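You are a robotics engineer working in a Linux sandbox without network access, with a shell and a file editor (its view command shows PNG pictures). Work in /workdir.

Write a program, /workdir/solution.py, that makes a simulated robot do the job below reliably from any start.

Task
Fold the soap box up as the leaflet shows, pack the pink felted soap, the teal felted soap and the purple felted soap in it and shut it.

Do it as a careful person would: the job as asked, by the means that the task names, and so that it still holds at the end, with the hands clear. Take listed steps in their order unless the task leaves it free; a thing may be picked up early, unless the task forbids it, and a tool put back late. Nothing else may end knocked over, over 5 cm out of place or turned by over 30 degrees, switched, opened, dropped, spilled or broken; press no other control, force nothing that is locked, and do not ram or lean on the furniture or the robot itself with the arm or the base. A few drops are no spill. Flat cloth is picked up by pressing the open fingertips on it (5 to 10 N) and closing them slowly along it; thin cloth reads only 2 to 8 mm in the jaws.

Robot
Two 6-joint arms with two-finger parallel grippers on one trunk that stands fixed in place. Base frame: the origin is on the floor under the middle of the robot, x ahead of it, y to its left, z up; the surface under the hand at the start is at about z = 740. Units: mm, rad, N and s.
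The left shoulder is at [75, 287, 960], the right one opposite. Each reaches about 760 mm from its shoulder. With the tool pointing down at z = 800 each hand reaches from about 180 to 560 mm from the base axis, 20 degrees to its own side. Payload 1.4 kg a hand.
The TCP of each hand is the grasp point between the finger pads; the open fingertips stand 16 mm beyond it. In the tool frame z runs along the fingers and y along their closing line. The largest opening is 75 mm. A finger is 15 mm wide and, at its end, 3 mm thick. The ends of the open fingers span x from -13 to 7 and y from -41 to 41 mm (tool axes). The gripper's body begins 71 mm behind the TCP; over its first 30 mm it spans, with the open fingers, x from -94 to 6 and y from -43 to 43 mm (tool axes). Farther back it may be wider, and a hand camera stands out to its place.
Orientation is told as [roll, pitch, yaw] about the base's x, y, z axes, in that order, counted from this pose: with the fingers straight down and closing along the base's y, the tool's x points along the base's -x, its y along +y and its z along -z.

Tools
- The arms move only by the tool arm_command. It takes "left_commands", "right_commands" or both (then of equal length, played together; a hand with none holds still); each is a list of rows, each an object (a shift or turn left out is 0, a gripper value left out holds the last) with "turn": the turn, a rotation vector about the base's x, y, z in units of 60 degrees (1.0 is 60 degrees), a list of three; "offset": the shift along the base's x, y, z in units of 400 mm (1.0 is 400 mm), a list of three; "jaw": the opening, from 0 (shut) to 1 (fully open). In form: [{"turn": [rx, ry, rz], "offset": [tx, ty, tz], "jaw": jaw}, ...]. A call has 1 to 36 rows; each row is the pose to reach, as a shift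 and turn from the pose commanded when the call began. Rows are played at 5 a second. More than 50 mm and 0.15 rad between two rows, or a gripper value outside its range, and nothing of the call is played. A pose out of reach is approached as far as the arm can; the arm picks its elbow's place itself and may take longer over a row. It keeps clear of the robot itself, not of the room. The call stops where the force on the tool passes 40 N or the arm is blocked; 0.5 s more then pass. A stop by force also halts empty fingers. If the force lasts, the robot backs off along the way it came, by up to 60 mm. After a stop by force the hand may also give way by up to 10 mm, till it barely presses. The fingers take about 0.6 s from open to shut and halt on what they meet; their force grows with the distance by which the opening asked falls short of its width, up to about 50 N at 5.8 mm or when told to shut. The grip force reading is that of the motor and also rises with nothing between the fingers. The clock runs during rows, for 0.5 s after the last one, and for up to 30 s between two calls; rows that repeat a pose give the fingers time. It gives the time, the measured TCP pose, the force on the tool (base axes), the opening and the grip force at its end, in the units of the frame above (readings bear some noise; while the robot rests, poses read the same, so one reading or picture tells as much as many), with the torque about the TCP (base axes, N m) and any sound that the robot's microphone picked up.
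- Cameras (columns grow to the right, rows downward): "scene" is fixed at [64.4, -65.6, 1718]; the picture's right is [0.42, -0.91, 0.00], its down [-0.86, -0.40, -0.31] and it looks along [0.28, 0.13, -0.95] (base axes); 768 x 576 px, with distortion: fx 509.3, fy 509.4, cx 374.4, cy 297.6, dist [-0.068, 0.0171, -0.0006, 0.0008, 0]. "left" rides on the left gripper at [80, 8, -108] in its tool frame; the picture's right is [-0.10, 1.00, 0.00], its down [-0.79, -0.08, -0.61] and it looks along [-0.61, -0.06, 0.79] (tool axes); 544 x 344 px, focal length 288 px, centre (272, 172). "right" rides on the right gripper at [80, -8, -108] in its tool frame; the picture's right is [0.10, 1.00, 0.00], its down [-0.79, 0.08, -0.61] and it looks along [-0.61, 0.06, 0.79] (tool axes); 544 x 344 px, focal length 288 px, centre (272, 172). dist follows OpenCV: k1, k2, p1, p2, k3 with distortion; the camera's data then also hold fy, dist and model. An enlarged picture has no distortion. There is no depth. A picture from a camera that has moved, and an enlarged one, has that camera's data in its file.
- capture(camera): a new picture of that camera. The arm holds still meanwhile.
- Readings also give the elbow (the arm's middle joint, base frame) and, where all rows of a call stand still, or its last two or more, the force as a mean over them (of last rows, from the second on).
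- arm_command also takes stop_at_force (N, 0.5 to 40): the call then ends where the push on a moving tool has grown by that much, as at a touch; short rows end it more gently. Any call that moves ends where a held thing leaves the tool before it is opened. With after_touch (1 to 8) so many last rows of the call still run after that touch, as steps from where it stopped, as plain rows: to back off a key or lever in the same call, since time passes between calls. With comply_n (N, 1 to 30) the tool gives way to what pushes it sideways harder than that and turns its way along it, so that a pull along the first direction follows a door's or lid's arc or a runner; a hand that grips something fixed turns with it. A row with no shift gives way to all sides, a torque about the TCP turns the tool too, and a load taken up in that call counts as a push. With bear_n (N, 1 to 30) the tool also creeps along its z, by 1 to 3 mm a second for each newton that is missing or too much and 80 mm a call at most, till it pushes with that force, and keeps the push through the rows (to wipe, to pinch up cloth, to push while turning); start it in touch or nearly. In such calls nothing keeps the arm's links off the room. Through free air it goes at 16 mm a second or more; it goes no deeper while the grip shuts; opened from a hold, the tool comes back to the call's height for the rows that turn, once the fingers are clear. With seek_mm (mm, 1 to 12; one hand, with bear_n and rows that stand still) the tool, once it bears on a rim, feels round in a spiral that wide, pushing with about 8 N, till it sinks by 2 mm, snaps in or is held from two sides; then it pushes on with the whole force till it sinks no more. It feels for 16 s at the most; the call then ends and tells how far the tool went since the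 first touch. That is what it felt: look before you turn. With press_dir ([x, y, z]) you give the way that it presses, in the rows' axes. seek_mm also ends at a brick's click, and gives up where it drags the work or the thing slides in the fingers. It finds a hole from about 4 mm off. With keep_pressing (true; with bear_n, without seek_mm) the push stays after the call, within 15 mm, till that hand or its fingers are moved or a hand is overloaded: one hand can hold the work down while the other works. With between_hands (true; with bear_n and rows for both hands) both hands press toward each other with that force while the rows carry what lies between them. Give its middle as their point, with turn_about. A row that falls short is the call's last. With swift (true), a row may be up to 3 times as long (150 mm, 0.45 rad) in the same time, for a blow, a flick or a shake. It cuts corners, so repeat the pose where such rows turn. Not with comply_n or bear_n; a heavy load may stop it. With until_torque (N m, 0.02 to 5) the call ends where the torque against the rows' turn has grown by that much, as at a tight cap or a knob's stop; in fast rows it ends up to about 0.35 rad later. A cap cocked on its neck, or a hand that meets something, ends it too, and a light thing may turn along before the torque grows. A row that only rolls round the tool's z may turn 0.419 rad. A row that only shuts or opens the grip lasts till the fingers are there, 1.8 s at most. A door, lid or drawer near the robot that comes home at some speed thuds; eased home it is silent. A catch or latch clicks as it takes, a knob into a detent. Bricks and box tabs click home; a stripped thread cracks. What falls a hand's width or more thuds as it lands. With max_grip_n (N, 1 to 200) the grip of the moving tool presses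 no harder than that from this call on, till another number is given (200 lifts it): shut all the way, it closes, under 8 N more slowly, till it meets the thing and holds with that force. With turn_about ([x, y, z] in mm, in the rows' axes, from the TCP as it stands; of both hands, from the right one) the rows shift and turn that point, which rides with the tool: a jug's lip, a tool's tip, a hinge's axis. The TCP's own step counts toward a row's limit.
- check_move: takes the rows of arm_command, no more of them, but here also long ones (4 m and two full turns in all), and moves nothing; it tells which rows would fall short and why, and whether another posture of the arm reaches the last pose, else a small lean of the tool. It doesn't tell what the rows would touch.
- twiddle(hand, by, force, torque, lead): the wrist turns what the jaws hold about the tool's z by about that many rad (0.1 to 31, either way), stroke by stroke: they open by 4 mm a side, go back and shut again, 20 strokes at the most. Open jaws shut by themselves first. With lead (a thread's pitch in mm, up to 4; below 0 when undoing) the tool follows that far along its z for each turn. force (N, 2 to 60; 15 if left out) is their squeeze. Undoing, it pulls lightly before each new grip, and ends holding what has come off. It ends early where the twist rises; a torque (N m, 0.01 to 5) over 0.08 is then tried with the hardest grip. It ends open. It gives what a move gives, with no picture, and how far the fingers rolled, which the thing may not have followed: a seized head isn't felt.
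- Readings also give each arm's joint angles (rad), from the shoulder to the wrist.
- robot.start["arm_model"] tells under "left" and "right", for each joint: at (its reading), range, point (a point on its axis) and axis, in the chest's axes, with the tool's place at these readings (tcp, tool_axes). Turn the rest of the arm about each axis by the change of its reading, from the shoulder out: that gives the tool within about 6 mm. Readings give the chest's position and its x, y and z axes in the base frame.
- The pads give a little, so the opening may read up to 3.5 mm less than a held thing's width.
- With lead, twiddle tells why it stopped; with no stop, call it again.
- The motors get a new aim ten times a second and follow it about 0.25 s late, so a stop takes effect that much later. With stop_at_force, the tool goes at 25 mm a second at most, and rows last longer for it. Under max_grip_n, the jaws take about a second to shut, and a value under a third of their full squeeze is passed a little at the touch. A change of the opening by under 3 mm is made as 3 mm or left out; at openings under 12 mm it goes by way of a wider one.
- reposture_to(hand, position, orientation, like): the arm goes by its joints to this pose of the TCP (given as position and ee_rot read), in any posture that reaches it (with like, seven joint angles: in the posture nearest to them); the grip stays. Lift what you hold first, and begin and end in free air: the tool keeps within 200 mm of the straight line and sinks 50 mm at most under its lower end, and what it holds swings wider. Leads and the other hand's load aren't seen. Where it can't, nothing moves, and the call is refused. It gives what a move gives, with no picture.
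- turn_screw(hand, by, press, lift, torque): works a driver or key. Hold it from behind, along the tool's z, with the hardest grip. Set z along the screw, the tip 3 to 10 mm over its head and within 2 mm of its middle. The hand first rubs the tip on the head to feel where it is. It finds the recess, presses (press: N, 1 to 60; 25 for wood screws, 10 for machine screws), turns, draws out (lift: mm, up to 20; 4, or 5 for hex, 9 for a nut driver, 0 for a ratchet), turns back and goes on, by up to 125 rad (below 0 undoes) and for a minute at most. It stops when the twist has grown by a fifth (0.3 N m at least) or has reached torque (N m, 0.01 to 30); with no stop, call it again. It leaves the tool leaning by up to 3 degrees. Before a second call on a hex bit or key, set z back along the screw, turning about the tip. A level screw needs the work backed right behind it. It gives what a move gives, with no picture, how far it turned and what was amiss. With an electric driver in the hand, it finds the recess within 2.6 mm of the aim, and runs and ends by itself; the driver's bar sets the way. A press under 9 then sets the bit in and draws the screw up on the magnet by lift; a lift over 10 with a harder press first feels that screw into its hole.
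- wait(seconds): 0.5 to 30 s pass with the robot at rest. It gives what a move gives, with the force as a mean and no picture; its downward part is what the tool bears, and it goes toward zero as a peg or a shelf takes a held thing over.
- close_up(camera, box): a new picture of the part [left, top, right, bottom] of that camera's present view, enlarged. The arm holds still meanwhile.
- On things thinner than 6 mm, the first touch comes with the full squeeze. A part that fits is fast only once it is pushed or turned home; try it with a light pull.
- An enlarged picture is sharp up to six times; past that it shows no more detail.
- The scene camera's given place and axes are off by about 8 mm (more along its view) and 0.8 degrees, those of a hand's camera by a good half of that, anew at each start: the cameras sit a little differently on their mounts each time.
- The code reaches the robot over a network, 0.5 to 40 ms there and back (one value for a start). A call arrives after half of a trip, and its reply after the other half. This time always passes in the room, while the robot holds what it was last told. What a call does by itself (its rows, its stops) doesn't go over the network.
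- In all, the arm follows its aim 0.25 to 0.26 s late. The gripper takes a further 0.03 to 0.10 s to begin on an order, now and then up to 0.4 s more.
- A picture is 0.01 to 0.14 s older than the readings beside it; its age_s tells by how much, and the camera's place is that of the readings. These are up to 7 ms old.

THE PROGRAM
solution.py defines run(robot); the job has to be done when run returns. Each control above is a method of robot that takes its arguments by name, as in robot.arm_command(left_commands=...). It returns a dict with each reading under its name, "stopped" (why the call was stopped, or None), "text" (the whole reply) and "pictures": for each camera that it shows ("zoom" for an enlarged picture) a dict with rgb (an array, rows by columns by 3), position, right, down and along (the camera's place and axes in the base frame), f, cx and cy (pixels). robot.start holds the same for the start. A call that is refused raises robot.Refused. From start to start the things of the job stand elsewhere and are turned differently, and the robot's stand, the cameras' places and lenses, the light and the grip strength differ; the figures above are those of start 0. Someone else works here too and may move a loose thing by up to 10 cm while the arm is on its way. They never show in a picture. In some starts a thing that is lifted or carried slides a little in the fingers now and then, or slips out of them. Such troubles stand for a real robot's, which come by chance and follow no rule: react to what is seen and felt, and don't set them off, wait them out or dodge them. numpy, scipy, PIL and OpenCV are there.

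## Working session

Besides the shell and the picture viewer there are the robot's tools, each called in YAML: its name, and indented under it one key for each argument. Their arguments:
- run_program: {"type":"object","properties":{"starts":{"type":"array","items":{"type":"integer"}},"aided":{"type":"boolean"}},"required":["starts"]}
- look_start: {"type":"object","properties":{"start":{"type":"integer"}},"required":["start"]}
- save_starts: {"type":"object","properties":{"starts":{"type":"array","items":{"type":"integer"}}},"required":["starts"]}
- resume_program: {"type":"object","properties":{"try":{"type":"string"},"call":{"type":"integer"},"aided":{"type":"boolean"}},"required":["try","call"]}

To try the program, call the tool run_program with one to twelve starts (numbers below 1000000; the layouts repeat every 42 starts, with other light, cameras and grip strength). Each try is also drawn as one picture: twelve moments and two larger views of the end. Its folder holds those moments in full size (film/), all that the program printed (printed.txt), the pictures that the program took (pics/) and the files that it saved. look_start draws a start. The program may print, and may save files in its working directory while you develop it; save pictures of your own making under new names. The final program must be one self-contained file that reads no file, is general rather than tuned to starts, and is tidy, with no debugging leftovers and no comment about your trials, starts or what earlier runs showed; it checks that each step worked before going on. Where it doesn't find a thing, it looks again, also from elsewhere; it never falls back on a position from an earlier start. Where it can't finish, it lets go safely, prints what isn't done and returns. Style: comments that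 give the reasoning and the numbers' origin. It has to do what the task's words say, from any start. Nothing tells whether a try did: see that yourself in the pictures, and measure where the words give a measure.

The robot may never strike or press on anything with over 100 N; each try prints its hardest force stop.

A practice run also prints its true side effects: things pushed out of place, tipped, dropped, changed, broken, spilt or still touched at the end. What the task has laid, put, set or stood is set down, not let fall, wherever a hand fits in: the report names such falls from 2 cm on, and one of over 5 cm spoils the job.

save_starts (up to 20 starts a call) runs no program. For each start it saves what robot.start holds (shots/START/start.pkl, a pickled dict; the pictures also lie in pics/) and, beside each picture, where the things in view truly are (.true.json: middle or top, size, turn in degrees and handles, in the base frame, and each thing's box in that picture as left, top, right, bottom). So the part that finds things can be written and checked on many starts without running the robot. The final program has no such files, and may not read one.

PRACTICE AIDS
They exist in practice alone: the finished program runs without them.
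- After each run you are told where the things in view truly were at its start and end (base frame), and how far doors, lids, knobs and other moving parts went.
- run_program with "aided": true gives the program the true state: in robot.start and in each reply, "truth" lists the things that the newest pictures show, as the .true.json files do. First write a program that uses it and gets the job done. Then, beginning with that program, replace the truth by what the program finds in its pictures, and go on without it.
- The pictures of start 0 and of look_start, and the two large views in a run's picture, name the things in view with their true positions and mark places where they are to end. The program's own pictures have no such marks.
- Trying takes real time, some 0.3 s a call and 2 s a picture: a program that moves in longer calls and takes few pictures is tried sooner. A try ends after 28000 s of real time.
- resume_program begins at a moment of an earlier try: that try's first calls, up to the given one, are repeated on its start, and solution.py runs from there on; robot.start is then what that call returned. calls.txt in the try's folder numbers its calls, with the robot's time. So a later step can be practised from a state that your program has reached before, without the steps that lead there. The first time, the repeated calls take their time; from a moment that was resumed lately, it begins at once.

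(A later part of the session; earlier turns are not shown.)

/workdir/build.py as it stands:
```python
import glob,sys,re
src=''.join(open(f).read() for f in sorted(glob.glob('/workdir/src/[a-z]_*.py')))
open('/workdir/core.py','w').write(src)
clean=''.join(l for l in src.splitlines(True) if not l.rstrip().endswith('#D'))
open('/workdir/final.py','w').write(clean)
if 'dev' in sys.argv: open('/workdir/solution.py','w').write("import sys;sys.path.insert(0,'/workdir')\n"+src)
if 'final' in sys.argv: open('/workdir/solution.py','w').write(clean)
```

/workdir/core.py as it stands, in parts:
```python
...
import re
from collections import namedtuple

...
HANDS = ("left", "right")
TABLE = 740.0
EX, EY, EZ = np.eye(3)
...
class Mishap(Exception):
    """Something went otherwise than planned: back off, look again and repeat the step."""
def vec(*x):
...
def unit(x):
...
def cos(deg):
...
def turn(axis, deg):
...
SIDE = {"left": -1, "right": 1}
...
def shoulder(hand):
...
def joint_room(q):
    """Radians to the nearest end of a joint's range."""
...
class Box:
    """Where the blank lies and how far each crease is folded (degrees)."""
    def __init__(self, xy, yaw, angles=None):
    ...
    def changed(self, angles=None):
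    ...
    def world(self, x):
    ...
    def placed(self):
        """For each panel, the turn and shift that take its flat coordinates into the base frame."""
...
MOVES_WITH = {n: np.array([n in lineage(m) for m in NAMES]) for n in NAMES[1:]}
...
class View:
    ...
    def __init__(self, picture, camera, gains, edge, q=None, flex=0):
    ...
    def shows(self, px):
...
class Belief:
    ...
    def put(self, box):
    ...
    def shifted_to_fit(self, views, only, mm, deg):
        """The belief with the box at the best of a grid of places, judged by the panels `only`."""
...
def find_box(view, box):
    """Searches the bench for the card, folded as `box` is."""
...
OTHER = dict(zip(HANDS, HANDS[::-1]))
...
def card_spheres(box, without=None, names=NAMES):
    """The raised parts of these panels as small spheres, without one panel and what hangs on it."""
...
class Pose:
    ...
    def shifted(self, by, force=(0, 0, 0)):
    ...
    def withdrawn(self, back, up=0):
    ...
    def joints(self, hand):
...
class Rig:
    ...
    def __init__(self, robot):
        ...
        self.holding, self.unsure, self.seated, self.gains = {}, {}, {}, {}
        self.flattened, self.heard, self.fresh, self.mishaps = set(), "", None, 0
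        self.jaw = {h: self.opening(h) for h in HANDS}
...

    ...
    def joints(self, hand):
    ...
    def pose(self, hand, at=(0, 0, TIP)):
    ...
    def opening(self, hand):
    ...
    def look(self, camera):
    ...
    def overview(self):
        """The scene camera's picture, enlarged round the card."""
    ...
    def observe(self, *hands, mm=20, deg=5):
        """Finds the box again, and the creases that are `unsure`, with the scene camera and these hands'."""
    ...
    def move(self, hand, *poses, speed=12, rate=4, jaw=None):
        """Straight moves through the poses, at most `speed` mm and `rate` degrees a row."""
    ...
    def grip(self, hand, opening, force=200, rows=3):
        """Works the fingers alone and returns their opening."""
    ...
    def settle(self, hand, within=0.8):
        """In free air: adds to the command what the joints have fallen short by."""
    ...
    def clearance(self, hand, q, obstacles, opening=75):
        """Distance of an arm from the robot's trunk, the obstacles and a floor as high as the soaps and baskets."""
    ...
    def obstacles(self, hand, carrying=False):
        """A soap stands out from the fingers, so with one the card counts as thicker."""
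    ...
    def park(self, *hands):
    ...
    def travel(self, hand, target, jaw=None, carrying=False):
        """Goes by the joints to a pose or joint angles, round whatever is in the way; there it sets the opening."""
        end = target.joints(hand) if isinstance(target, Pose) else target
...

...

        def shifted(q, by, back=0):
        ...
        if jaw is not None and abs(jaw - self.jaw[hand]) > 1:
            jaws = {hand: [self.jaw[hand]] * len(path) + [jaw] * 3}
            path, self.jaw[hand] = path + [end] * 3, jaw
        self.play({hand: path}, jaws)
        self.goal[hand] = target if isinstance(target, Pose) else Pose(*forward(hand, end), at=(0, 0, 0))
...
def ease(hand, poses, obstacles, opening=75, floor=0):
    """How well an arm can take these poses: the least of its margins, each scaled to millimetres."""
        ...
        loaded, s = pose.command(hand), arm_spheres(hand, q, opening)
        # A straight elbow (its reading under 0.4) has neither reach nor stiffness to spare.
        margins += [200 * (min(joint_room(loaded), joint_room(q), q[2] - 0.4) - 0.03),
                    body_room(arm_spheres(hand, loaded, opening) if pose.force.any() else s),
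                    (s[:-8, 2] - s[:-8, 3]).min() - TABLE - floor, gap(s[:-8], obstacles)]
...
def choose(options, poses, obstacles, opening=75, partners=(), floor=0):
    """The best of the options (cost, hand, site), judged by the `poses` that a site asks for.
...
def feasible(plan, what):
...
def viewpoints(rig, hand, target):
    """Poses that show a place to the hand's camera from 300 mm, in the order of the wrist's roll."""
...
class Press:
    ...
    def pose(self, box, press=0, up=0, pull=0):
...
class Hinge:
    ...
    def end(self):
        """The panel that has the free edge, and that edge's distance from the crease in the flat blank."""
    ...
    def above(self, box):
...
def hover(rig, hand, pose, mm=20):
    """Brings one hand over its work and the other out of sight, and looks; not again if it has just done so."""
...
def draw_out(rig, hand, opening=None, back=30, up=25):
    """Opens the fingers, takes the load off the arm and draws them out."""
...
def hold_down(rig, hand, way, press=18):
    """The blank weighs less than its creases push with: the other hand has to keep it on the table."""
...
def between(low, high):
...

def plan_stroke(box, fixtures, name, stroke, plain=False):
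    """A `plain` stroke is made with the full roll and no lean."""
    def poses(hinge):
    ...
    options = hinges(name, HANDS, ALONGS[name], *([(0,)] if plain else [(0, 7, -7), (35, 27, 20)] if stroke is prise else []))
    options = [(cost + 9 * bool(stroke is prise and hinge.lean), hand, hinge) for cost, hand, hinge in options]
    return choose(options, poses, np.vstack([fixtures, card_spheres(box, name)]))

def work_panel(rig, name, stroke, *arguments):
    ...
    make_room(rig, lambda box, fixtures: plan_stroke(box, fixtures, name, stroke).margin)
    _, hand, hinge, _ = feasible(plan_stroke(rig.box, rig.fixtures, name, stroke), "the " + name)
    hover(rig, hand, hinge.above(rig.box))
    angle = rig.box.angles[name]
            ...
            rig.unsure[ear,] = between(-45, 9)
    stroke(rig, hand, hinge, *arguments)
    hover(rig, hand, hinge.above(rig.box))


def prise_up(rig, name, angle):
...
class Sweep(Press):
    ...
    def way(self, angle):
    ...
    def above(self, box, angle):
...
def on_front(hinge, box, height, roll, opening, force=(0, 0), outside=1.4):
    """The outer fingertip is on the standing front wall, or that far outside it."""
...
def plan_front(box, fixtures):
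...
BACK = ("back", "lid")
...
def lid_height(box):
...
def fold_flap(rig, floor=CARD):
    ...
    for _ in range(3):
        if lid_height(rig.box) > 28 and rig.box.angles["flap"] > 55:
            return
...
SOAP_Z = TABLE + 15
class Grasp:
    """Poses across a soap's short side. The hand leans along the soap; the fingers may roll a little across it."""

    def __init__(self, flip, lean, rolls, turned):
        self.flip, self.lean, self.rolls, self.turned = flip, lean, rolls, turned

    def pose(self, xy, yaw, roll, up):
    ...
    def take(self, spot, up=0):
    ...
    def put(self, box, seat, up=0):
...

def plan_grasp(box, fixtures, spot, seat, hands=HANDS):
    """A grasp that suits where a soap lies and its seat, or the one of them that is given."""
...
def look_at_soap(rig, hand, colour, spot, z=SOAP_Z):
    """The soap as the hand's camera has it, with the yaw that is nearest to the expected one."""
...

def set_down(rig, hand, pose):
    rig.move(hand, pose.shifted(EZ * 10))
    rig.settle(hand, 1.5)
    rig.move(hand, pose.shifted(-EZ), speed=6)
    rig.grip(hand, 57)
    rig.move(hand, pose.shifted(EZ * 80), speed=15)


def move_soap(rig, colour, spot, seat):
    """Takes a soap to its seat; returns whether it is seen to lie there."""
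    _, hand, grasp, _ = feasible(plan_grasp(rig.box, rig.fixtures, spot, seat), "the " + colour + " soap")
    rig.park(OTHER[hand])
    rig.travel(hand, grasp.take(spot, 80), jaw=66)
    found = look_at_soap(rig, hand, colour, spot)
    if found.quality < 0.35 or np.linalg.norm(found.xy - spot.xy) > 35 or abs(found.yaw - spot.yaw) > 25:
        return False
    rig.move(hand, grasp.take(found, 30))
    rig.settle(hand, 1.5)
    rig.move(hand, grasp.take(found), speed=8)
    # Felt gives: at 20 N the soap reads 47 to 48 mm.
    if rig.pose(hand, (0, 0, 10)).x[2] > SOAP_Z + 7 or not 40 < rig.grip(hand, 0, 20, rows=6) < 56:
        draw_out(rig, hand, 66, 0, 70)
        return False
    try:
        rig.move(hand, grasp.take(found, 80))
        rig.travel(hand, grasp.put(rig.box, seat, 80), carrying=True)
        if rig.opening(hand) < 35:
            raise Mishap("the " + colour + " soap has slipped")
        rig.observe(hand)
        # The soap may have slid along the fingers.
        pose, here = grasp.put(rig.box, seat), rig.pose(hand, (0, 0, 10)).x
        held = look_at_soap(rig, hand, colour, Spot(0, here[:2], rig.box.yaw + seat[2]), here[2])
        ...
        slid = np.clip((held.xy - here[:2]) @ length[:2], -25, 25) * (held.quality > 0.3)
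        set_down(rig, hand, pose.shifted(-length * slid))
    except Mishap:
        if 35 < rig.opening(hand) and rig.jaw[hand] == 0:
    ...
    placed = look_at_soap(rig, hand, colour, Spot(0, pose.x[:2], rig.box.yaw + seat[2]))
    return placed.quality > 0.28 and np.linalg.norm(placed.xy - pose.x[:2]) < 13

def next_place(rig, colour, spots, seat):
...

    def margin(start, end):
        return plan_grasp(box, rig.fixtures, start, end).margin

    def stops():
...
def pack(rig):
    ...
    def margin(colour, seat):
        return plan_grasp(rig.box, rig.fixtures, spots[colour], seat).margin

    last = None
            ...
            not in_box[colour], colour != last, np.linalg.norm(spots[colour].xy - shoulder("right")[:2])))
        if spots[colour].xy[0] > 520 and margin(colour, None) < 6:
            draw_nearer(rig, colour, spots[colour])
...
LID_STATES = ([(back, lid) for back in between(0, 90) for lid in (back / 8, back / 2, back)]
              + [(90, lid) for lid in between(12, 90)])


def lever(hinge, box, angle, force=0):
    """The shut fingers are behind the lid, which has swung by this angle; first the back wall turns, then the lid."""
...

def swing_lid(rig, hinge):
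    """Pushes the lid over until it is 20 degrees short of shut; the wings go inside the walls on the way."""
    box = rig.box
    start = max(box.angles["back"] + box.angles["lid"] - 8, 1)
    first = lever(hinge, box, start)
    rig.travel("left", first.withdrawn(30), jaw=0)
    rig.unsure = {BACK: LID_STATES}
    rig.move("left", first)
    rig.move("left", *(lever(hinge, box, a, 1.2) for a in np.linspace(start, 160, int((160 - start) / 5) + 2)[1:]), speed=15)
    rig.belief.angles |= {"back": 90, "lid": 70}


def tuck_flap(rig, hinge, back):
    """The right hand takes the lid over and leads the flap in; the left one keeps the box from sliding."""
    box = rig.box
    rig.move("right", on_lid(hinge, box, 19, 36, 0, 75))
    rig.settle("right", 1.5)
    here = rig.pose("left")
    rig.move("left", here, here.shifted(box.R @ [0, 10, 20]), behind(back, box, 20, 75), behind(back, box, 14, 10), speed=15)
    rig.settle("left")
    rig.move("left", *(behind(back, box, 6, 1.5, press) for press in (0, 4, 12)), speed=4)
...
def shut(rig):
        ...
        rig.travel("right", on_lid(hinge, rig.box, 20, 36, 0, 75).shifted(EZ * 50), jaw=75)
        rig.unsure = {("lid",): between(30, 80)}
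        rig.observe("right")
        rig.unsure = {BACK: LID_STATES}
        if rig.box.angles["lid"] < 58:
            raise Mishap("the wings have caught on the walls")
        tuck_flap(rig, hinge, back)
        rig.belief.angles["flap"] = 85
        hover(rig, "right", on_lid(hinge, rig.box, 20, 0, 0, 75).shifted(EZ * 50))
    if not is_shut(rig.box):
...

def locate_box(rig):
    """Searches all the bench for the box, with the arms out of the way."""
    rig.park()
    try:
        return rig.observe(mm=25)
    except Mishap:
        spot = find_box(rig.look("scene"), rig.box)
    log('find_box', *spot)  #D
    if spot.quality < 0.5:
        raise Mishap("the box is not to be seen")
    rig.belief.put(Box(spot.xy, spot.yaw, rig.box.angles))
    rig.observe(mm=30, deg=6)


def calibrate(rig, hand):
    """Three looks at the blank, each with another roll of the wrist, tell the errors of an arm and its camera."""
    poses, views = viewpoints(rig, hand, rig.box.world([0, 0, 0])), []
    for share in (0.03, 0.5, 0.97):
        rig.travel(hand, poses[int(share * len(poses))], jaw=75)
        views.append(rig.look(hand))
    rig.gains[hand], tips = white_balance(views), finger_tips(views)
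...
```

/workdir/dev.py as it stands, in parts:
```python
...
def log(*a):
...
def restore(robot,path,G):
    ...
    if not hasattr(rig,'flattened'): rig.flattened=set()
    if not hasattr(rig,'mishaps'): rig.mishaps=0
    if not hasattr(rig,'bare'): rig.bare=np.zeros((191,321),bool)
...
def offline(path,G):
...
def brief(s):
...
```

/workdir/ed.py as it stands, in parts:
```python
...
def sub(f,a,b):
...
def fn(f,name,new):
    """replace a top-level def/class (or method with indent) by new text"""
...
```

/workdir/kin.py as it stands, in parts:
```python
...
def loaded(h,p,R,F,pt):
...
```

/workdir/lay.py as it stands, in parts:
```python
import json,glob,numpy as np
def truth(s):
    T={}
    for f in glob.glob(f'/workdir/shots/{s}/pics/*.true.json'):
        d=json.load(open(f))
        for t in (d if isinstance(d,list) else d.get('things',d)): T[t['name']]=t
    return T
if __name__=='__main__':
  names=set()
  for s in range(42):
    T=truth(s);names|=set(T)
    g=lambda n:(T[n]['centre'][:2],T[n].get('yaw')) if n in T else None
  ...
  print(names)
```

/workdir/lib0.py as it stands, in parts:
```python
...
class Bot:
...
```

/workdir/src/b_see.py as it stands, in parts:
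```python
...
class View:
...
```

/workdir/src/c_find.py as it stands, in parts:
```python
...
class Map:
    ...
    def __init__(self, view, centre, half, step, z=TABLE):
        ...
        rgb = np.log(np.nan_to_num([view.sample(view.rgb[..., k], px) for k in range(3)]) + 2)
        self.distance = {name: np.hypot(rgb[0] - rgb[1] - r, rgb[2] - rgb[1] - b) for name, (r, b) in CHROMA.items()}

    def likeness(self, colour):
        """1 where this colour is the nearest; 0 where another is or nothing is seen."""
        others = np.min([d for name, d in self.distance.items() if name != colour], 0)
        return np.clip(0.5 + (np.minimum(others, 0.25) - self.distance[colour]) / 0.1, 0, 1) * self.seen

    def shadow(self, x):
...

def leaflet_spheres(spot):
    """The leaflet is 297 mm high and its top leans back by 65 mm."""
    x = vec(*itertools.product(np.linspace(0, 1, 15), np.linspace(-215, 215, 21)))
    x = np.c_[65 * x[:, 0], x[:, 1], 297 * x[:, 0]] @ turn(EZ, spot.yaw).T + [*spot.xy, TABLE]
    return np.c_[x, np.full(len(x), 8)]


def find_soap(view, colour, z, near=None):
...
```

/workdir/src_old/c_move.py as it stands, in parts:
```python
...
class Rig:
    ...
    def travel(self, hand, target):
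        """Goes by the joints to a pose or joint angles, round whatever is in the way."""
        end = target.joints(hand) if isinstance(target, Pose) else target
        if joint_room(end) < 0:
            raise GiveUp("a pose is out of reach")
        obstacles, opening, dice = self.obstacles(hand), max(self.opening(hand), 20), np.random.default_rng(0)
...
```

```bash
cd /workdir && cat > e.py <<'EOF'
from ed import *
sub('a','from collections import namedtuple','from collections import Counter, namedtuple')
# --- travel: shut before, open after
sub('d','''        """Goes by the joints to a pose or joint angles, round whatever is in the way; there it sets the opening."""''',
'''        """Goes by the joints to a pose or joint angles, round whatever is in the way.

        The fingers stay narrow among things: they shut as soon as they are clear, and open only at the end.
        """''')
sub('d','''            jaws = {hand: [self.jaw[hand]] * len(path) + [jaw] * 3}
            path, self.jaw[hand] = path + [end] * 3, jaw
''','''            k, rest = (len(first) - 1, a) if jaw < self.jaw[hand] else (len(path), end)
            path[k:k] = [rest] * 4
            jaws = {hand: [self.jaw[hand]] * (k + 1) + [jaw] * (len(path) - k - 1)}
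            self.jaw[hand] = jaw
''')
sub('d','''self.flattened, self.heard, self.fresh, self.mishaps = set(), "", None, 0''','''self.flattened, self.heard, self.fresh, self.mishaps, self.futile = set(), "", None, 0, Counter()''')
sub('dev.py',"    if not hasattr(rig,'mishaps')","    if not hasattr(rig,'futile'): rig.futile=G['Counter']()\n    if not hasattr(rig,'mishaps')")
# --- reach
sub('e','''        # A straight elbow (its reading under 0.4) has neither reach nor stiffness to spare.
        margins += [200 * (min(joint_room(loaded), joint_room(q), q[2] - 0.4) - 0.03),
''','''        # The arm is 516 mm long to the wrist when the elbow reads 0.24; it needs 3 mm of that to spare.
        spare = 516 * (1 - np.cos((min(q[2], loaded[2]) - 0.24) / 2)) - 3
        margins += [200 * (min(joint_room(loaded), joint_room(q)) - 0.03), 2 * spare,
''')
# --- shelf
fn('c','leaflet_spheres','''def leaflet_spheres(spot):
    """The leaflet is 297 mm high and its top leans back by 65 mm. A shelf runs along 100 mm behind its foot."""
    x = vec(*itertools.product(np.linspace(0, 1, 15), np.linspace(-215, 215, 21)))
    x = np.c_[65 * x[:, 0], x[:, 1], 297 * x[:, 0]] @ turn(EZ, spot.yaw).T + [*spot.xy, TABLE]
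    shelf = vec(*itertools.product(spot.xy[0] + vec(112, 160), spot.xy[1] + np.arange(-260, 700, 24), [TABLE + 295], [16]))
    return np.vstack([np.c_[x, np.full(len(x), 8)], shelf])
''')
# --- burnt pink
sub('c','''        self.distance = {name: np.hypot(rgb[0] - rgb[1] - r, rgb[2] - rgb[1] - b) for name, (r, b) in CHROMA.items()}
''','''        self.distance = {name: np.hypot(rgb[0] - rgb[1] - r, rgb[2] - rgb[1] - b) for name, (r, b) in CHROMA.items()}
        self.burnt = np.nan_to_num([view.sample(view.raw[..., k], px) for k in (0, 2)]).min(0) > 244
''')
sub('c','''        return np.clip(0.5 + (np.minimum(others, 0.25) - self.distance[colour]) / 0.1, 0, 1) * self.seen
''','''        likeness = np.clip(0.5 + (np.minimum(others, 0.25) - self.distance[colour]) / 0.1, 0, 1)
        # Pink is so pale that it burns out to white in a bright picture.
        return np.maximum(likeness, self.burnt * (colour == "pink")) * self.seen
''')
# --- strokes: vary the finger
sub('f','''def plan_stroke(box, fixtures, name, stroke, plain=False):
    """A `plain` stroke is made with the full roll and no lean."""''','''def plan_stroke(box, fixtures, name, stroke, plain=False, futile=Counter()):
    """A `plain` stroke is made with the full roll and no lean. A finger that has been `futile` gives way to another."""''')
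sub('f','''    options = [(cost + 9 * bool(stroke is prise and hinge.lean), hand, hinge) for cost, hand, hinge in options]
''','''    options = [(cost + 9 * bool(stroke is prise and hinge.lean) + 4 * futile[name, stroke.__name__, hand, hinge.flip], hand, hinge)
               for cost, hand, hinge in options]
''')
sub('f','''feasible(plan_stroke(rig.box, rig.fixtures, name, stroke), "the " + name)
''','''feasible(plan_stroke(rig.box, rig.fixtures, name, stroke, futile=rig.futile), "the " + name)
    finger = name, stroke.__name__, hand, hinge.flip
    rig.futile[finger] += 1
''')
sub('f','''    stroke(rig, hand, hinge, *arguments)
    hover(rig, hand, hinge.above(rig.box))
''','''    stroke(rig, hand, hinge, *arguments)
    hover(rig, hand, hinge.above(rig.box))
    rig.futile[finger] -= rig.box.angles[name] > angle + 4
''')
# --- calibration viewpoints
sub('h','''    poses, views = viewpoints(rig, hand, rig.box.world([0, 0, 0])), []
''','''    poses, views = viewpoints(rig, hand, rig.box.world([0, 0, 0])), []
    if len(poses) < 10:
        poses = viewpoints(rig, hand, rig.box.world([-80, -80 * SIDE[hand], 0]))
''')
EOF
python3 e.py && python3 build.py dev && grep -n "def followed" -A48 src/b_see.py; sed -n 75,100p src/c_find.py
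```

```text
416:    def followed(self, views, unsure, mm=20, deg=5):
417-        """The belief after the box has moved a little and the creases in `unsure` have changed.
418-
419-        Its keys are tuples of creases, its values the angles that they may have now.
420-        """
421-        changed = [name for names in unsure for name in names]
422-        still = ~np.any([MOVES_WITH[name] for name in changed] + [np.zeros(len(NAMES), bool)], 0)
423-        new = self.shifted_to_fit(views, still, mm, deg)
424-        new.loosen(mm / 3, deg / 3)
425-        for view in views[1:]:
426-            # What the arm's model leaves out changes with its posture, by about a millimetre.
427-            new.cov[ERRORS[view.camera], ERRORS[view.camera]][6:9, 6:9] += np.eye(3)
428-            new = new.realigned(views[0], view, still)
429-
430-        def refined(belief):
431-            return belief.fitted(views, dict.fromkeys(changed, 4), reaches=(6, 4, 3, 3))
432-
433-        def merit(belief):
434-            box = refined(belief).box
435-            return sum(proof(*seen).sum() for _, *seen in borne_out(box, views)) - 0.5 * misplaced(box, views, ~still)
436-
437-        if not unsure:
438-            return refined(new)
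439-        rough, sought = new.fitted(views, reaches=(6, 4, 3), only=still), new.copy()
440-        for names, candidates in list(unsure.items()) * min(len(unsure), 2):
441-            rough.angles |= rough.best_angles(views, names, candidates)
442-        sought.state[:3], sought.angles = rough.state[:3], rough.angles
443-        # With a whole wall or the lid left out, the box's place may be some millimetres off and mislead the search.
444-        return refined(max(sought, new, key=merit) if max(map(len, unsure)) > 1 else sought)


def find_box(view, box):
    """Searches the bench for the card, folded as `box` is."""
    bench = bench_map(view)
    return bench.search("card", range(-180, 180, 3),
                        lambda yaw: [outline - box.xy for outline in bench.outlines(Box(box.xy, yaw, box.angles))], 14)


def bare_bench(view):
    """The cells of the bench's map that a view shows green; a hand's view counts within 450 mm."""
    bench = bench_map(view)
    green = cv2.medianBlur((bench.likeness("bench") > 0.5).astype(np.uint8), 5) > 0
    x, y = np.indices(green.shape) * bench.step + (bench.corner - view.p[:2])[:, None, None]
    return green & ((view.q is None) | (np.hypot(x, y) < 450))


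def bench_edge(view, bare):
    """The x of the bench's near edge, which runs along y. Where it is hidden, green begins later."""
    bench = bench_map(view)
    return bench.corner[0] + bench.step * np.percentile([column.argmax() for column in bare.T if column.sum() > 12], 12)


def free_bench(view, box, bare):
    """A function that tells how far points are from other things on the bench, of which more is known to be `bare`."""
    bench = bench_map(view)
```

```bash
cd /workdir && cat > e.py <<'EOF'
from ed import *
sub('g','''    def __init__(self, flip, lean, rolls, turned):
        self.flip, self.lean, self.rolls, self.turned = flip, lean, rolls, turned
''','''    def __init__(self, hand, flip, lean, rolls, turned):
        self.hand, self.flip, self.lean, self.rolls, self.turned = hand, flip, lean, rolls, turned
''')
fn('g','plan_grasp','''def plan_grasp(box, fixtures, spot, seat, hands=HANDS, slack=10):
    """A grasp that suits where a soap lies and its seat, or the one of them that is given.

    To a hand the soap may prove to lie farther off than to the scene camera: by `slack` mm it may.
    """
    def poses(grasp):
        ends = [grasp.put(box, seat)] if seat else []
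        if spot:
            ends.append(grasp.take(spot).shifted(slack * unit([*(spot.xy - shoulder(grasp.hand)[:2]), 0])))
        return [pose for end in ends for pose in (end, end.shifted(EZ * 80), end.withdrawn(80))]

    options = [(abs(lean) / 6 + (abs(a) + abs(b)) / 3 + 4 * (hand == "left"), hand, Grasp(hand, flip, lean, (a, b), turned))
               for hand, flip, lean, a, b, turned in itertools.product(
                   hands, (1, -1), (0, 12, -12, 24, -24, 34, -34), (0, 8, -8), (0, 8, -8), (0, 180))]
    # The baskets on the bench are 50 mm high.
    return choose(options, poses, np.vstack([fixtures, card_spheres(box)]), 62, floor=48)


def grasp_for(rig, colour, spot, seat):
    """Each time that a soap was not got hold of, its grasp has to leave more slack."""
    return plan_grasp(rig.box, rig.fixtures, spot, seat, slack=10 + 10 * (rig.futile[colour] % 4))
''')
fn('g','set_down','''def set_down(rig, hand, pose):
    """Leaves along the fingers, which keeps the soap in the middle of the hand's picture."""
    rig.move(hand, pose.shifted(EZ * 10))
    rig.settle(hand, 1.5)
    rig.move(hand, pose.shifted(-EZ), speed=6)
    rig.grip(hand, 57)
    rig.move(hand, pose.withdrawn(80), speed=15)
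''')
sub('g','''    _, hand, grasp, _ = feasible(plan_grasp(rig.box, rig.fixtures, spot, seat), "the " + colour + " soap")
    rig.park(OTHER[hand])
    rig.travel(hand, grasp.take(spot, 80), jaw=66)
    found = look_at_soap(rig, hand, colour, spot)
    if found.quality < 0.35 or np.linalg.norm(found.xy - spot.xy) > 35 or abs(found.yaw - spot.yaw) > 25:
        return False
    rig.move(hand, grasp.take(found, 30))
''','''    plan = grasp_for(rig, colour, spot, seat)
    rig.futile[colour] += 1
    _, hand, grasp, _ = feasible(plan, "the " + colour + " soap")
    rig.park(OTHER[hand])
    rig.travel(hand, grasp.take(spot).withdrawn(80), jaw=66)
    found = look_at_soap(rig, hand, colour, spot)
    if (found.quality < 0.3 or np.linalg.norm(found.xy - spot.xy) > 40 or abs(found.yaw - spot.yaw) > 25
            or ease(hand, [grasp.take(found, up) for up in (0, 80)], rig.fixtures)[0] < -6):
        return False
    rig.move(hand, grasp.take(found, 30))
''')
sub('g','''    # Felt gives: at 20 N the soap reads 47 to 48 mm.
    if rig.pose(hand, (0, 0, 10)).x[2] > SOAP_Z + 7 or not 40 < rig.grip(hand, 0, 20, rows=6) < 56:
        draw_out(rig, hand, 66, 0, 70)
        return False
''','''    # Felt gives: the gripped soap reads 46 to 48 mm.
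    if rig.pose(hand, (0, 0, 10)).x[2] > SOAP_Z + 7 or not 40 < rig.grip(hand, 0, 30, rows=6) < 56:
        draw_out(rig, hand, 66, 0, 70)
        return False
    rig.futile[colour] = 0
''')
sub('g','''        rig.move(hand, grasp.take(found, 80))
        rig.travel(hand, grasp.put(rig.box, seat, 80), carrying=True)
        if rig.opening(hand) < 35:
            raise Mishap("the " + colour + " soap has slipped")
        rig.observe(hand)
''','''        rig.move(hand, grasp.take(found, 80))
        if rig.opening(hand) > 35:
            rig.travel(hand, grasp.put(rig.box, seat, 80), carrying=True)
        if rig.opening(hand) < 35:
            return False
        rig.observe(hand)
''')
sub('g','''        set_down(rig, hand, pose.shifted(-length * slid))
    except''','''        kept = set_down(rig, hand, pose.shifted(-length * slid))
    except''')
sub('g','''    return placed.quality > 0.28 and np''','''    return kept and placed.quality > 0.28 and np''')
sub('g','''    """Leaves along the fingers, which keeps the soap in the middle of the hand's picture."""''',
'''    """Returns whether the soap was held to the end. Leaving along the fingers keeps it in the hand's picture."""''')
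sub('g','''    rig.grip(hand, 57)
    rig.move(hand, pose.withdrawn(80), speed=15)
''','''    kept = rig.opening(hand) > 35
    if kept:
        rig.grip(hand, 57)
    rig.move(hand, pose.withdrawn(80), speed=15)
    return kept
''')
sub('g','''    def margin(start, end):
        return plan_grasp(box, rig.fixtures, start, end).margin
''','''    def margin(start, end):
        return grasp_for(rig, colour, start, end).margin
''')
sub('g','''        return plan_grasp(rig.box, rig.fixtures, spots[colour], seat).margin
''','''        return grasp_for(rig, colour, spots[colour], seat).margin
''')
sub('g','''spots[colour].xy[0] > 520 and margin(colour, None) < 6:''','''spots[colour].xy[0] > 500 and margin(colour, None) < 6:''')
# --- shutting
fn('g','swing_lid','''def swing_lid(rig, hinge):
    """Pushes the lid over until it is 20 degrees short of shut; the wings go inside the walls on the way."""
    box = rig.box
    start = max(box.angles["back"] + box.angles["lid"] - 8, 1)
    first = lever(hinge, box, start)
    rig.travel("left", first.withdrawn(30), jaw=0)
    if rig.opening("left") > 1.2:
        raise Mishap("the fingers have caught the card")
    rig.unsure = dict(LID_ASTRAY)
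    arc = [lever(hinge, box, a, 1.2) for a in np.linspace(start, 160, int((160 - start) / 5) + 2)[1:]]
    rig.move("left", first)
    # A finger that has not got under the lid shoves the box instead: after 45 degrees that shows.
    if start < 45:
        rig.move("left", *arc[:9], speed=15)
        if np.linalg.norm(rig.belief.shifted_to_fit([rig.overview()], ~MOVES_WITH["back"], 60, 6).box.xy - box.xy) > 18:
            raise Mishap("the lid does not come up")
        del arc[:9]
    rig.move("left", *arc, speed=15)
    rig.belief.angles |= {"back": 90, "lid": 70}
''')
sub('g','''              + [(90, lid) for lid in between(12, 90)])
''','''              + [(90, lid) for lid in between(12, 90)])
LID_ASTRAY = {BACK: LID_STATES, ("flap",): between(15, 90)}
''')
sub('g','''        rig.unsure = {("lid",): between(30, 80)}
        rig.observe("right")
        rig.unsure = {BACK: LID_STATES}
''','''        try:
            rig.unsure = {("lid",): between(30, 80)}
            rig.observe("right")
        except Mishap:
            rig.unsure = dict(LID_ASTRAY)
            raise
        rig.unsure = {BACK: LID_STATES}
''')
sub('f','''lid_height(rig.box) > 28 and''','''lid_height(rig.box) > 22 and''')
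fn('h','locate_box','''def locate_box(rig):
    """Searches all the bench for the box, with the arms out of the way. Creases in doubt may stand at either end."""
    rig.park()
    try:
        return rig.observe(mm=25)
    except Mishap:
        view = rig.look("scene")
    shapes = [rig.box] + [rig.box.changed(dict(zip(names, np.atleast_1d(states[k]))))
                          for names, states in rig.unsure.items() for k in (0, len(states) // 2, -1)]
    spot, shape = max(((find_box(view, shape), shape) for shape in shapes), key=lambda pair: pair[0].quality)
    log('find_box', *spot)  #D
    if spot.quality < 0.5:
        raise Mishap("the box is not to be seen")
    rig.belief.put(Box(spot.xy, spot.yaw, shape.angles))
    rig.observe(mm=30, deg=6)
''')
# --- front: a look in the posture of the roll
sub('f','''        hover(rig, hand, hinge.above(rig.box))
        hold_down(rig, "left", holder)
''','''        # The wrist is bent far for the roll, and its errors in that posture show only in a look from there.
        low = on_front(hinge, rig.box, 85, 50, 75, outside=115)
        if joint_room(q := low.joints(hand)) > 0.03 and rig.clearance(hand, q, rig.obstacles(hand)) > 12:
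            hover(rig, hand, low)
        hover(rig, hand, hinge.above(rig.box))
        hold_down(rig, "left", holder)
''')
EOF
python3 e.py && python3 build.py dev && python3 -c "import core" && cat > t.py <<'EOF'
import core,dev,time,numpy as np
from core import *
for s in (4,7,10,12,13,14,16,18,23,24,33,37):
    rig=dev.offline(f'099_start{s}/s5',vars(core));t=time.time()
    p=plan_front(rig.box,rig.fixtures);q=on_front(p.site,rig.box,85,50,75,outside=115).joints('right')
    print(s,rig.box.xy.round(),round(rig.box.yaw),round(p.margin,1),dev.brief(p.site),round(joint_room(q),2),round(rig.clearance('right',q,np.vstack([rig.fixtures,card_spheres(rig.box)]))))
EOF
python3 t.py; (timeout 500 python3 chain.py 0 1 2 3 4 5 6 7 8 9 10 11 12 13 14 15 16 17 18 19 20 > c1.txt &  timeout 500 python3 chain.py $(seq 21 41) > c2.txt; wait); cat c1.txt c2.txt | sed 's/lf[0-9]*([0-9.]*)//' | cut -c1-170
```

```text
4 [386. 126.] -5 1.7 {'along': 0, 'flip': -1, 'lean': 32, 'roll': 35} 0.51 49
7 [444. 127.] -4 13.7 {'along': 0, 'flip': -1, 'lean': 15, 'roll': 35} 0.88 48
10 [357. 251.] -7 5.3 {'along': 0, 'flip': 1, 'lean': 15, 'roll': 35} 0.29 47
12 [395. 123.] -7 12.6 {'along': 0, 'flip': -1, 'lean': 32, 'roll': 35} 0.44 49
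13 [376. 219.] -7 12.6 {'along': 0, 'flip': -1, 'lean': 32, 'roll': 35} 0.59 49
14 [375. 127.] -6 12.6 {'along': 0, 'flip': -1, 'lean': 32, 'roll': 35} 0.36 49
16 [385. 171.] -1 12.3 {'along': 0, 'flip': -1, 'lean': 32, 'roll': 35} 0.65 49
18 [344. 208.] -10 -4.1 {'along': 0, 'flip': 1, 'lean': -15, 'roll': 35} -0.05 48
23 [366. 125.] -9 2.7 {'along': 0, 'flip': -1, 'lean': 32, 'roll': 35} 0.36 37
24 [330. 192.] -6 -11.8 {'along': 0, 'flip': -1, 'lean': 15, 'roll': 35} 0.63 37
33 [366. 105.] -1 12.6 {'along': 0, 'flip': -1, 'lean': 32, 'roll': 35} 0.39 49
37 [385. 220.] -6 0.8 {'along': 0, 'flip': 1, 'lean': 24, 'roll': 35} 0.14 47
0 e168  [d385,125,-4] top:-1
1 e352  [S520,170,12] nearov:-1 [d430,170,-4] [d445,170,-8] [d445,170,-12] [d460,170,-4] [d460,170,0] near wingfl:2 [d430,125,-4]
2 e176  [d385,155,-4] top:-1
3 e192  [d385,125,-4] [d400,95,0] front:1 far wingov:1
4 e168  [d385,125,-4] [d400,95,0]
5 e228  [d385,125,-4] top:-1
6 e232  [d385,185,-4] top:-1
7 e336  [d415,125,-4] [d430,125,-8] [d445,125,-4]
8 e232  [d385,125,-4] [d400,95,0]
9 e204  [d385,170,-4] top:-1 [d370,125,0]
10 e196  [d385,245,-4] [d355,245,-4] top:-1 front:0 [d385,155,-4]
11 e336  [S475,125,29] [d415,125,-4] [d430,125,-8] [d445,125,-4]
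12 e248  [d385,125,-4] top:-1
13 e256  [d400,200,-8] top:-1 [d385,125,-4]
14 e248  [S415,125,-12] [d385,125,-4] [d400,95,0]
15 e188  [d385,215,-4] top:-1 [d385,125,-4]
16 e268  [S430,185,16] [d385,170,-4] top:-1
17 e288  [S460,140,7] [d385,140,-4] NBE:1 top:-1
18 e180  [d385,185,-4] [d355,185,-4] top:-1 front:1 [d355,125,4] far wingov:1
19 e284  [d385,185,-4] top:-1
20 e188  [d385,125,-4] [d400,95,0]
21 e196  [d385,185,-4] top:-1
22 e290  [d385,125,-4] [d400,125,-4] [d400,95,0]
23 e180  [d385,125,-4] [d400,95,0]
24 e148  [d385,185,0] [d370,185,-4] [d430,155,12] [d355,110,8] far wingov:1
25 e208  [d385,155,-4] top:-1
26 e184  [d385,125,-4] top:-1
27 e336  [d415,125,-4] [d430,125,-8] [d445,125,-4]
28 e284  [d385,125,-4] [d400,95,0]
29 e248  [d385,125,-4] [d400,95,0]
30 e188  [d385,125,-4] [d400,95,0] [d370,125,0]
31 e176  [d385,125,-4] top:-1
32 e152  [d385,140,-4] top:-1
33 e240  [d385,125,-4] [d400,95,0]
34 e176  [d385,125,-4] [d370,125,-4] [d415,125,4] front:0 [d370,125,4]
35 e184  [d385,125,-4] [d415,110,0] [d385,125,-4]
36 e284  [d385,155,-4] top:-1
37 e192  [d385,215,-4] top:-1 [d385,125,-4]
38 e180  [d385,155,-4] top:-1
39 e264  [d385,170,-4] top:-1
40 e292  [d385,125,-4] NFE:2 [d400,125,-4] [d400,95,0]
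41 e228  [S400,125,2] [d385,125,-4] top:-1
```

```bash
cd /workdir && wc -l src/* && cat cfg.json && cat build.py && grep -n "spare" src/*.py | head -30
```

```text
   259 src/a_geom.py
   444 src/b_see.py
   140 src/c_find.py
   389 src/d_move.py
   201 src/e_plan.py
   660 src/f_fold.py
   343 src/g_pack.py
   144 src/h_run.py
  2580 total
{"attempts":5}
import glob,sys,re
src=''.join(open(f).read() for f in sorted(glob.glob('/workdir/src/[a-z]_*.py')))
open('/workdir/core.py','w').write(src)
clean=''.join(l for l in src.splitlines(True) if not l.rstrip().endswith('#D'))
open('/workdir/final.py','w').write(clean)
if 'dev' in sys.argv: open('/workdir/solution.py','w').write("import sys;sys.path.insert(0,'/workdir')\n"+src)
if 'final' in sys.argv: open('/workdir/solution.py','w').write(clean)
src/e_plan.py:19:        # The arm is 516 mm long to the wrist when the elbow reads 0.24; it needs 3 mm of that to spare.
src/e_plan.py:20:        spare = 516 * (1 - np.cos((min(q[2], loaded[2]) - 0.24) / 2)) - 3
src/e_plan.py:21:        margins += [200 * (min(joint_room(loaded), joint_room(q)) - 0.03), 2 * spare,
```

```bash
cd /workdir && cat src/e_plan.py
```

```text
# ---------------------------------------------------------------- choosing the arms' places

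ENOUGH = 12
# The x at which the bench begins, once it has been seen.
BENCH = {"edge": 0}
Plan = namedtuple("Plan", "margin hand site partners")


def ease(hand, poses, obstacles, opening=75, floor=0):
    """How well an arm can take these poses: the least of its margins, each scaled to millimetres."""
    joints = [pose.joints(hand) for pose in poses]
    if min(map(joint_room, joints)) < 0:
        return -1000, None
    margins, shapes = [], []
    for pose, q in zip(poses, joints):
        loaded, s = pose.command(hand), arm_spheres(hand, q, opening)
        # The arm is 516 mm long to the wrist when the elbow reads 0.24; it needs 3 mm of that to spare.
        spare = 516 * (1 - np.cos((min(q[2], loaded[2]) - 0.24) / 2)) - 3
        margins += [200 * (min(joint_room(loaded), joint_room(q)) - 0.03), 2 * spare,
                    body_room(arm_spheres(hand, loaded, opening) if pose.force.any() else s),
                    (s[:-8, 2] - s[:-8, 3]).min() - TABLE - floor, gap(s[:-8], obstacles)]
        if pose.force[2] < -8:
            margins.append(pose.x[0] - BENCH["edge"] - 8)
        shapes.append(s)
    return min(margins), shapes


def choose(options, poses, obstacles, opening=75, partners=(), floor=0):
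    """The best of the options (cost, hand, site), judged by the `poses` that a site asks for.

    All of the hand but its fingers has to stay `floor` mm above the table.
    """
    best, top = Plan(-1000, None, None, ()), -1000
    for cost, hand, site in sorted(options, key=lambda option: option[0]):
        if ENOUGH - cost <= top:
            break
        margin, shapes = ease(hand, poses(site), obstacles, opening, floor)
        helpers = []
        for partner in partners:
            if margin - cost > max(top, -30):
                room, press = partner.beside(shapes)
                margin = min(margin, room)
                helpers.append(press)
        if len(helpers) == len(partners) and min(margin, ENOUGH) - cost > top:
            best, top = Plan(margin, hand, site, helpers), min(margin, ENOUGH) - cost
    return best


def feasible(plan, what):
    log('plan', what, plan.margin, plan.hand, *map(brief, (plan.site, *plan.partners)))  #D
    if plan.margin < -6:
        raise Mishap("the arms have no room for " + what)
    return plan


def viewpoints(rig, hand, target):
    """Poses that show a place to the hand's camera from 300 mm, in the order of the wrist's roll."""
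    obstacles, found = rig.obstacles(hand), []
    for tilt, way, spin in np.random.default_rng(rig.mishaps).uniform(0, [40, 360, 360], (700, 3)):
        R = aim(level(way) * sin(tilt) - EZ * cos(tilt), level(spin))
        sight = R @ [-0.61, 0, 0.79]
        pose = Pose(target - 300 * sight, R, (80, 0, -108))
        q = pose.joints(hand)
        if sight[2] < -0.75 and joint_room(q) > 0.15 and rig.clearance(hand, q, obstacles) > 40:
            found.append((q[5] * SIDE[hand], pose))
    return [pose for _, pose in sorted(found, key=lambda pair: pair[0])]


def lowest_corner(R):
    """A fingertip is 14 mm wide: of a leaning one, only a corner touches."""
    return -7 * np.sign(round(R[2, 0], 1))


class Press:
    """Fingertips that press down on a spot of the box. The hand tilts toward `away`; it closes along `spin`."""

    def __init__(self, spot, tilt, away, spin):
        self.spot, self.tilt, self.away, self.spin = spot, tilt, away, spin

    def axes(self, box):
        return box.R @ aim(-EZ * cos(self.tilt) - level(self.away) * sin(self.tilt), level(self.spin))

    def pose(self, box, press=0, up=0, pull=0):
        R = self.axes(box)
        return Pose(box.world(self.spot) + EZ * up, R, (lowest_corner(R), 0, TIP), pull - EZ * press)


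def presses(spots, tilts, aways):
    return [Press(*way) for way in itertools.product(spots, tilts, aways, range(0, 360, 30))]


class Clamp:
    """The fingers pinch a standing side wall at half its height, and hold it 2 degrees short of upright."""

    def __init__(self, hinge):
        self.hinge = hinge

    def pose(self, box, press=0, up=0):
        return self.hinge.tip(box, (-1, 26 + up), -2, 0, 0, (0, -press))


class Partner:
    """Ways for the other hand to press meanwhile; each is worked out only when it is asked for.

    Its fingers may touch only the panels in `touching`.
    """

    def __init__(self, hand, box, fixtures, ways, press, touching=(), during=slice(None)):
        self.hand, self.box, self.ways, self.press, self.during = hand, box, ways, press, during
        self.obstacles, self.known = np.vstack([fixtures, card_spheres(box)]), {}
        self.untouched = card_spheres(box, names=[name for name in NAMES if name not in touching])

    def beside(self, shapes):
        """The margin and the way that suit best beside the working arm."""
        best, worker = (-1000, None), np.vstack(shapes[self.during])
        for way in self.ways:
            if way not in self.known:
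                poses = [way.pose(self.box, self.press), way.pose(self.box, 0, 50)]
                margin, own = ease(self.hand, poses, self.obstacles, 0)
                if own:
                    margin = min(margin, gap(own[0][-8:], self.untouched) + ENOUGH)
                self.known[way] = margin, own
            margin, own = self.known[way]
            if margin > best[0]:
                best = max(best, (min(margin, gap(own[0], worker) - 10), way), key=lambda pair: pair[0])
                if best[0] >= ENOUGH:
                    break
        return best


def base_holder(hand, box, fixtures, floor=CARD):
    """The left hand holds the base at its back, leaning to the left; the right one the other way round."""
    s = -SIDE[hand]
    spots = [(u, 30 * s, floor) for u in (0, -35, 35)]
    return Partner(hand, box, fixtures, presses(spots, (30, 42, 18), (90 * s, 60 * s, 120 * s)), 18)


class Hinge:
    """Poses astride a crease whose parent lies on the table, `along` mm from the box's middle.

    Places and forces are told as (inward of the crease, up). The hand's top rolls inward, for prising
    by `roll`; it may lean along the crease, and `flip` tells which finger is the inner one.
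    """

    def __init__(self, name, along, flip, lean=0, roll=35):
        _, point, axis, _ = PANELS[name]
        self.name, self.along, self.flip, self.lean, self.roll = name, along, flip, lean, roll
        self.axis = vec(*axis, 0)
        self.out = np.cross(EZ, self.axis)
        self.origin = vec(*point, 0) + abs(self.axis) * along

    def end(self):
        """The panel that has the free edge, and that edge's distance from the crease in the flat blank."""
        steps = np.arange(0.25, 60, 0.5)
        line = (self.origin + steps[:, None] * self.out)[:, :2]
        return max(((n, steps[inside(PANELS[n][3], line)].max(initial=0) + 0.25) for n in NAMES), key=lambda e: e[1])

    def place(self, x):
        """Inward and up for a point in box coordinates."""
        return vec((self.origin - x) @ self.out, x[2])

    def edge(self, box):
        """How far out the free edge stands, and at what angle."""
        name, width = self.end
        inward, up = self.place(box.point(name, *(self.origin + self.out * width)[:2]))
        return -inward, np.degrees(np.arctan2(up - CARD / 2, -inward))

    def tip(self, box, place, roll, opening=0, finger=-1, force=(0, 0), lean=None):
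        """The inner (-1) or the outer (1) fingertip is at this place and pushes with this force."""
        R = box.R @ turn(self.axis, roll) @ turn(self.out, self.lean if lean is None else lean)
        R = R @ aim(-EZ, self.out * self.flip)
        return Pose(box.world(self.origin - self.out * place[0] + EZ * place[1]), R,
                    (lowest_corner(R), finger * self.flip * opening / 2, TIP),
                    EZ * force[1] - box.R @ self.out * force[0])

    def pose(self, box, inward, up, roll, opening, press=0, share=0, shove=0):
        """The inner fingertip is at this place; the outer one bears this `share` of the press."""
        pose = self.tip(box, (inward, up), roll, opening, -1, (shove, -press))
        aside = EY * self.flip * opening * share
        return Pose(pose.x + pose.R @ aside, pose.R, pose.at + aside, pose.force)

    def above(self, box):
        return self.pose(box, 30, 110, -3, 75)

    def felt(self, rig, hand, finger=-1):
        """Where a fingertip really is."""
        return self.place(rig.box.local(rig.pose(hand, (0, finger * self.flip * rig.opening(hand) / 2, TIP)).x))


def hinges(name, hands, alongs=(0,), leans=(0, 15, -15, 28, -28), rolls=(35,)):
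    return [(abs(lean) / 4 + abs(along - alongs[0]) / 20 + (35 - roll) / 2 + (flip < 0) / 2, hand,
             Hinge(name, along, flip, lean, roll))
            for hand, along, flip, lean, roll in itertools.product(hands, alongs, (1, -1), leans, rolls)]


def heading(angle):
    """Inward and up along a panel that has risen by this angle."""
    return vec(-cos(angle), sin(angle))
```

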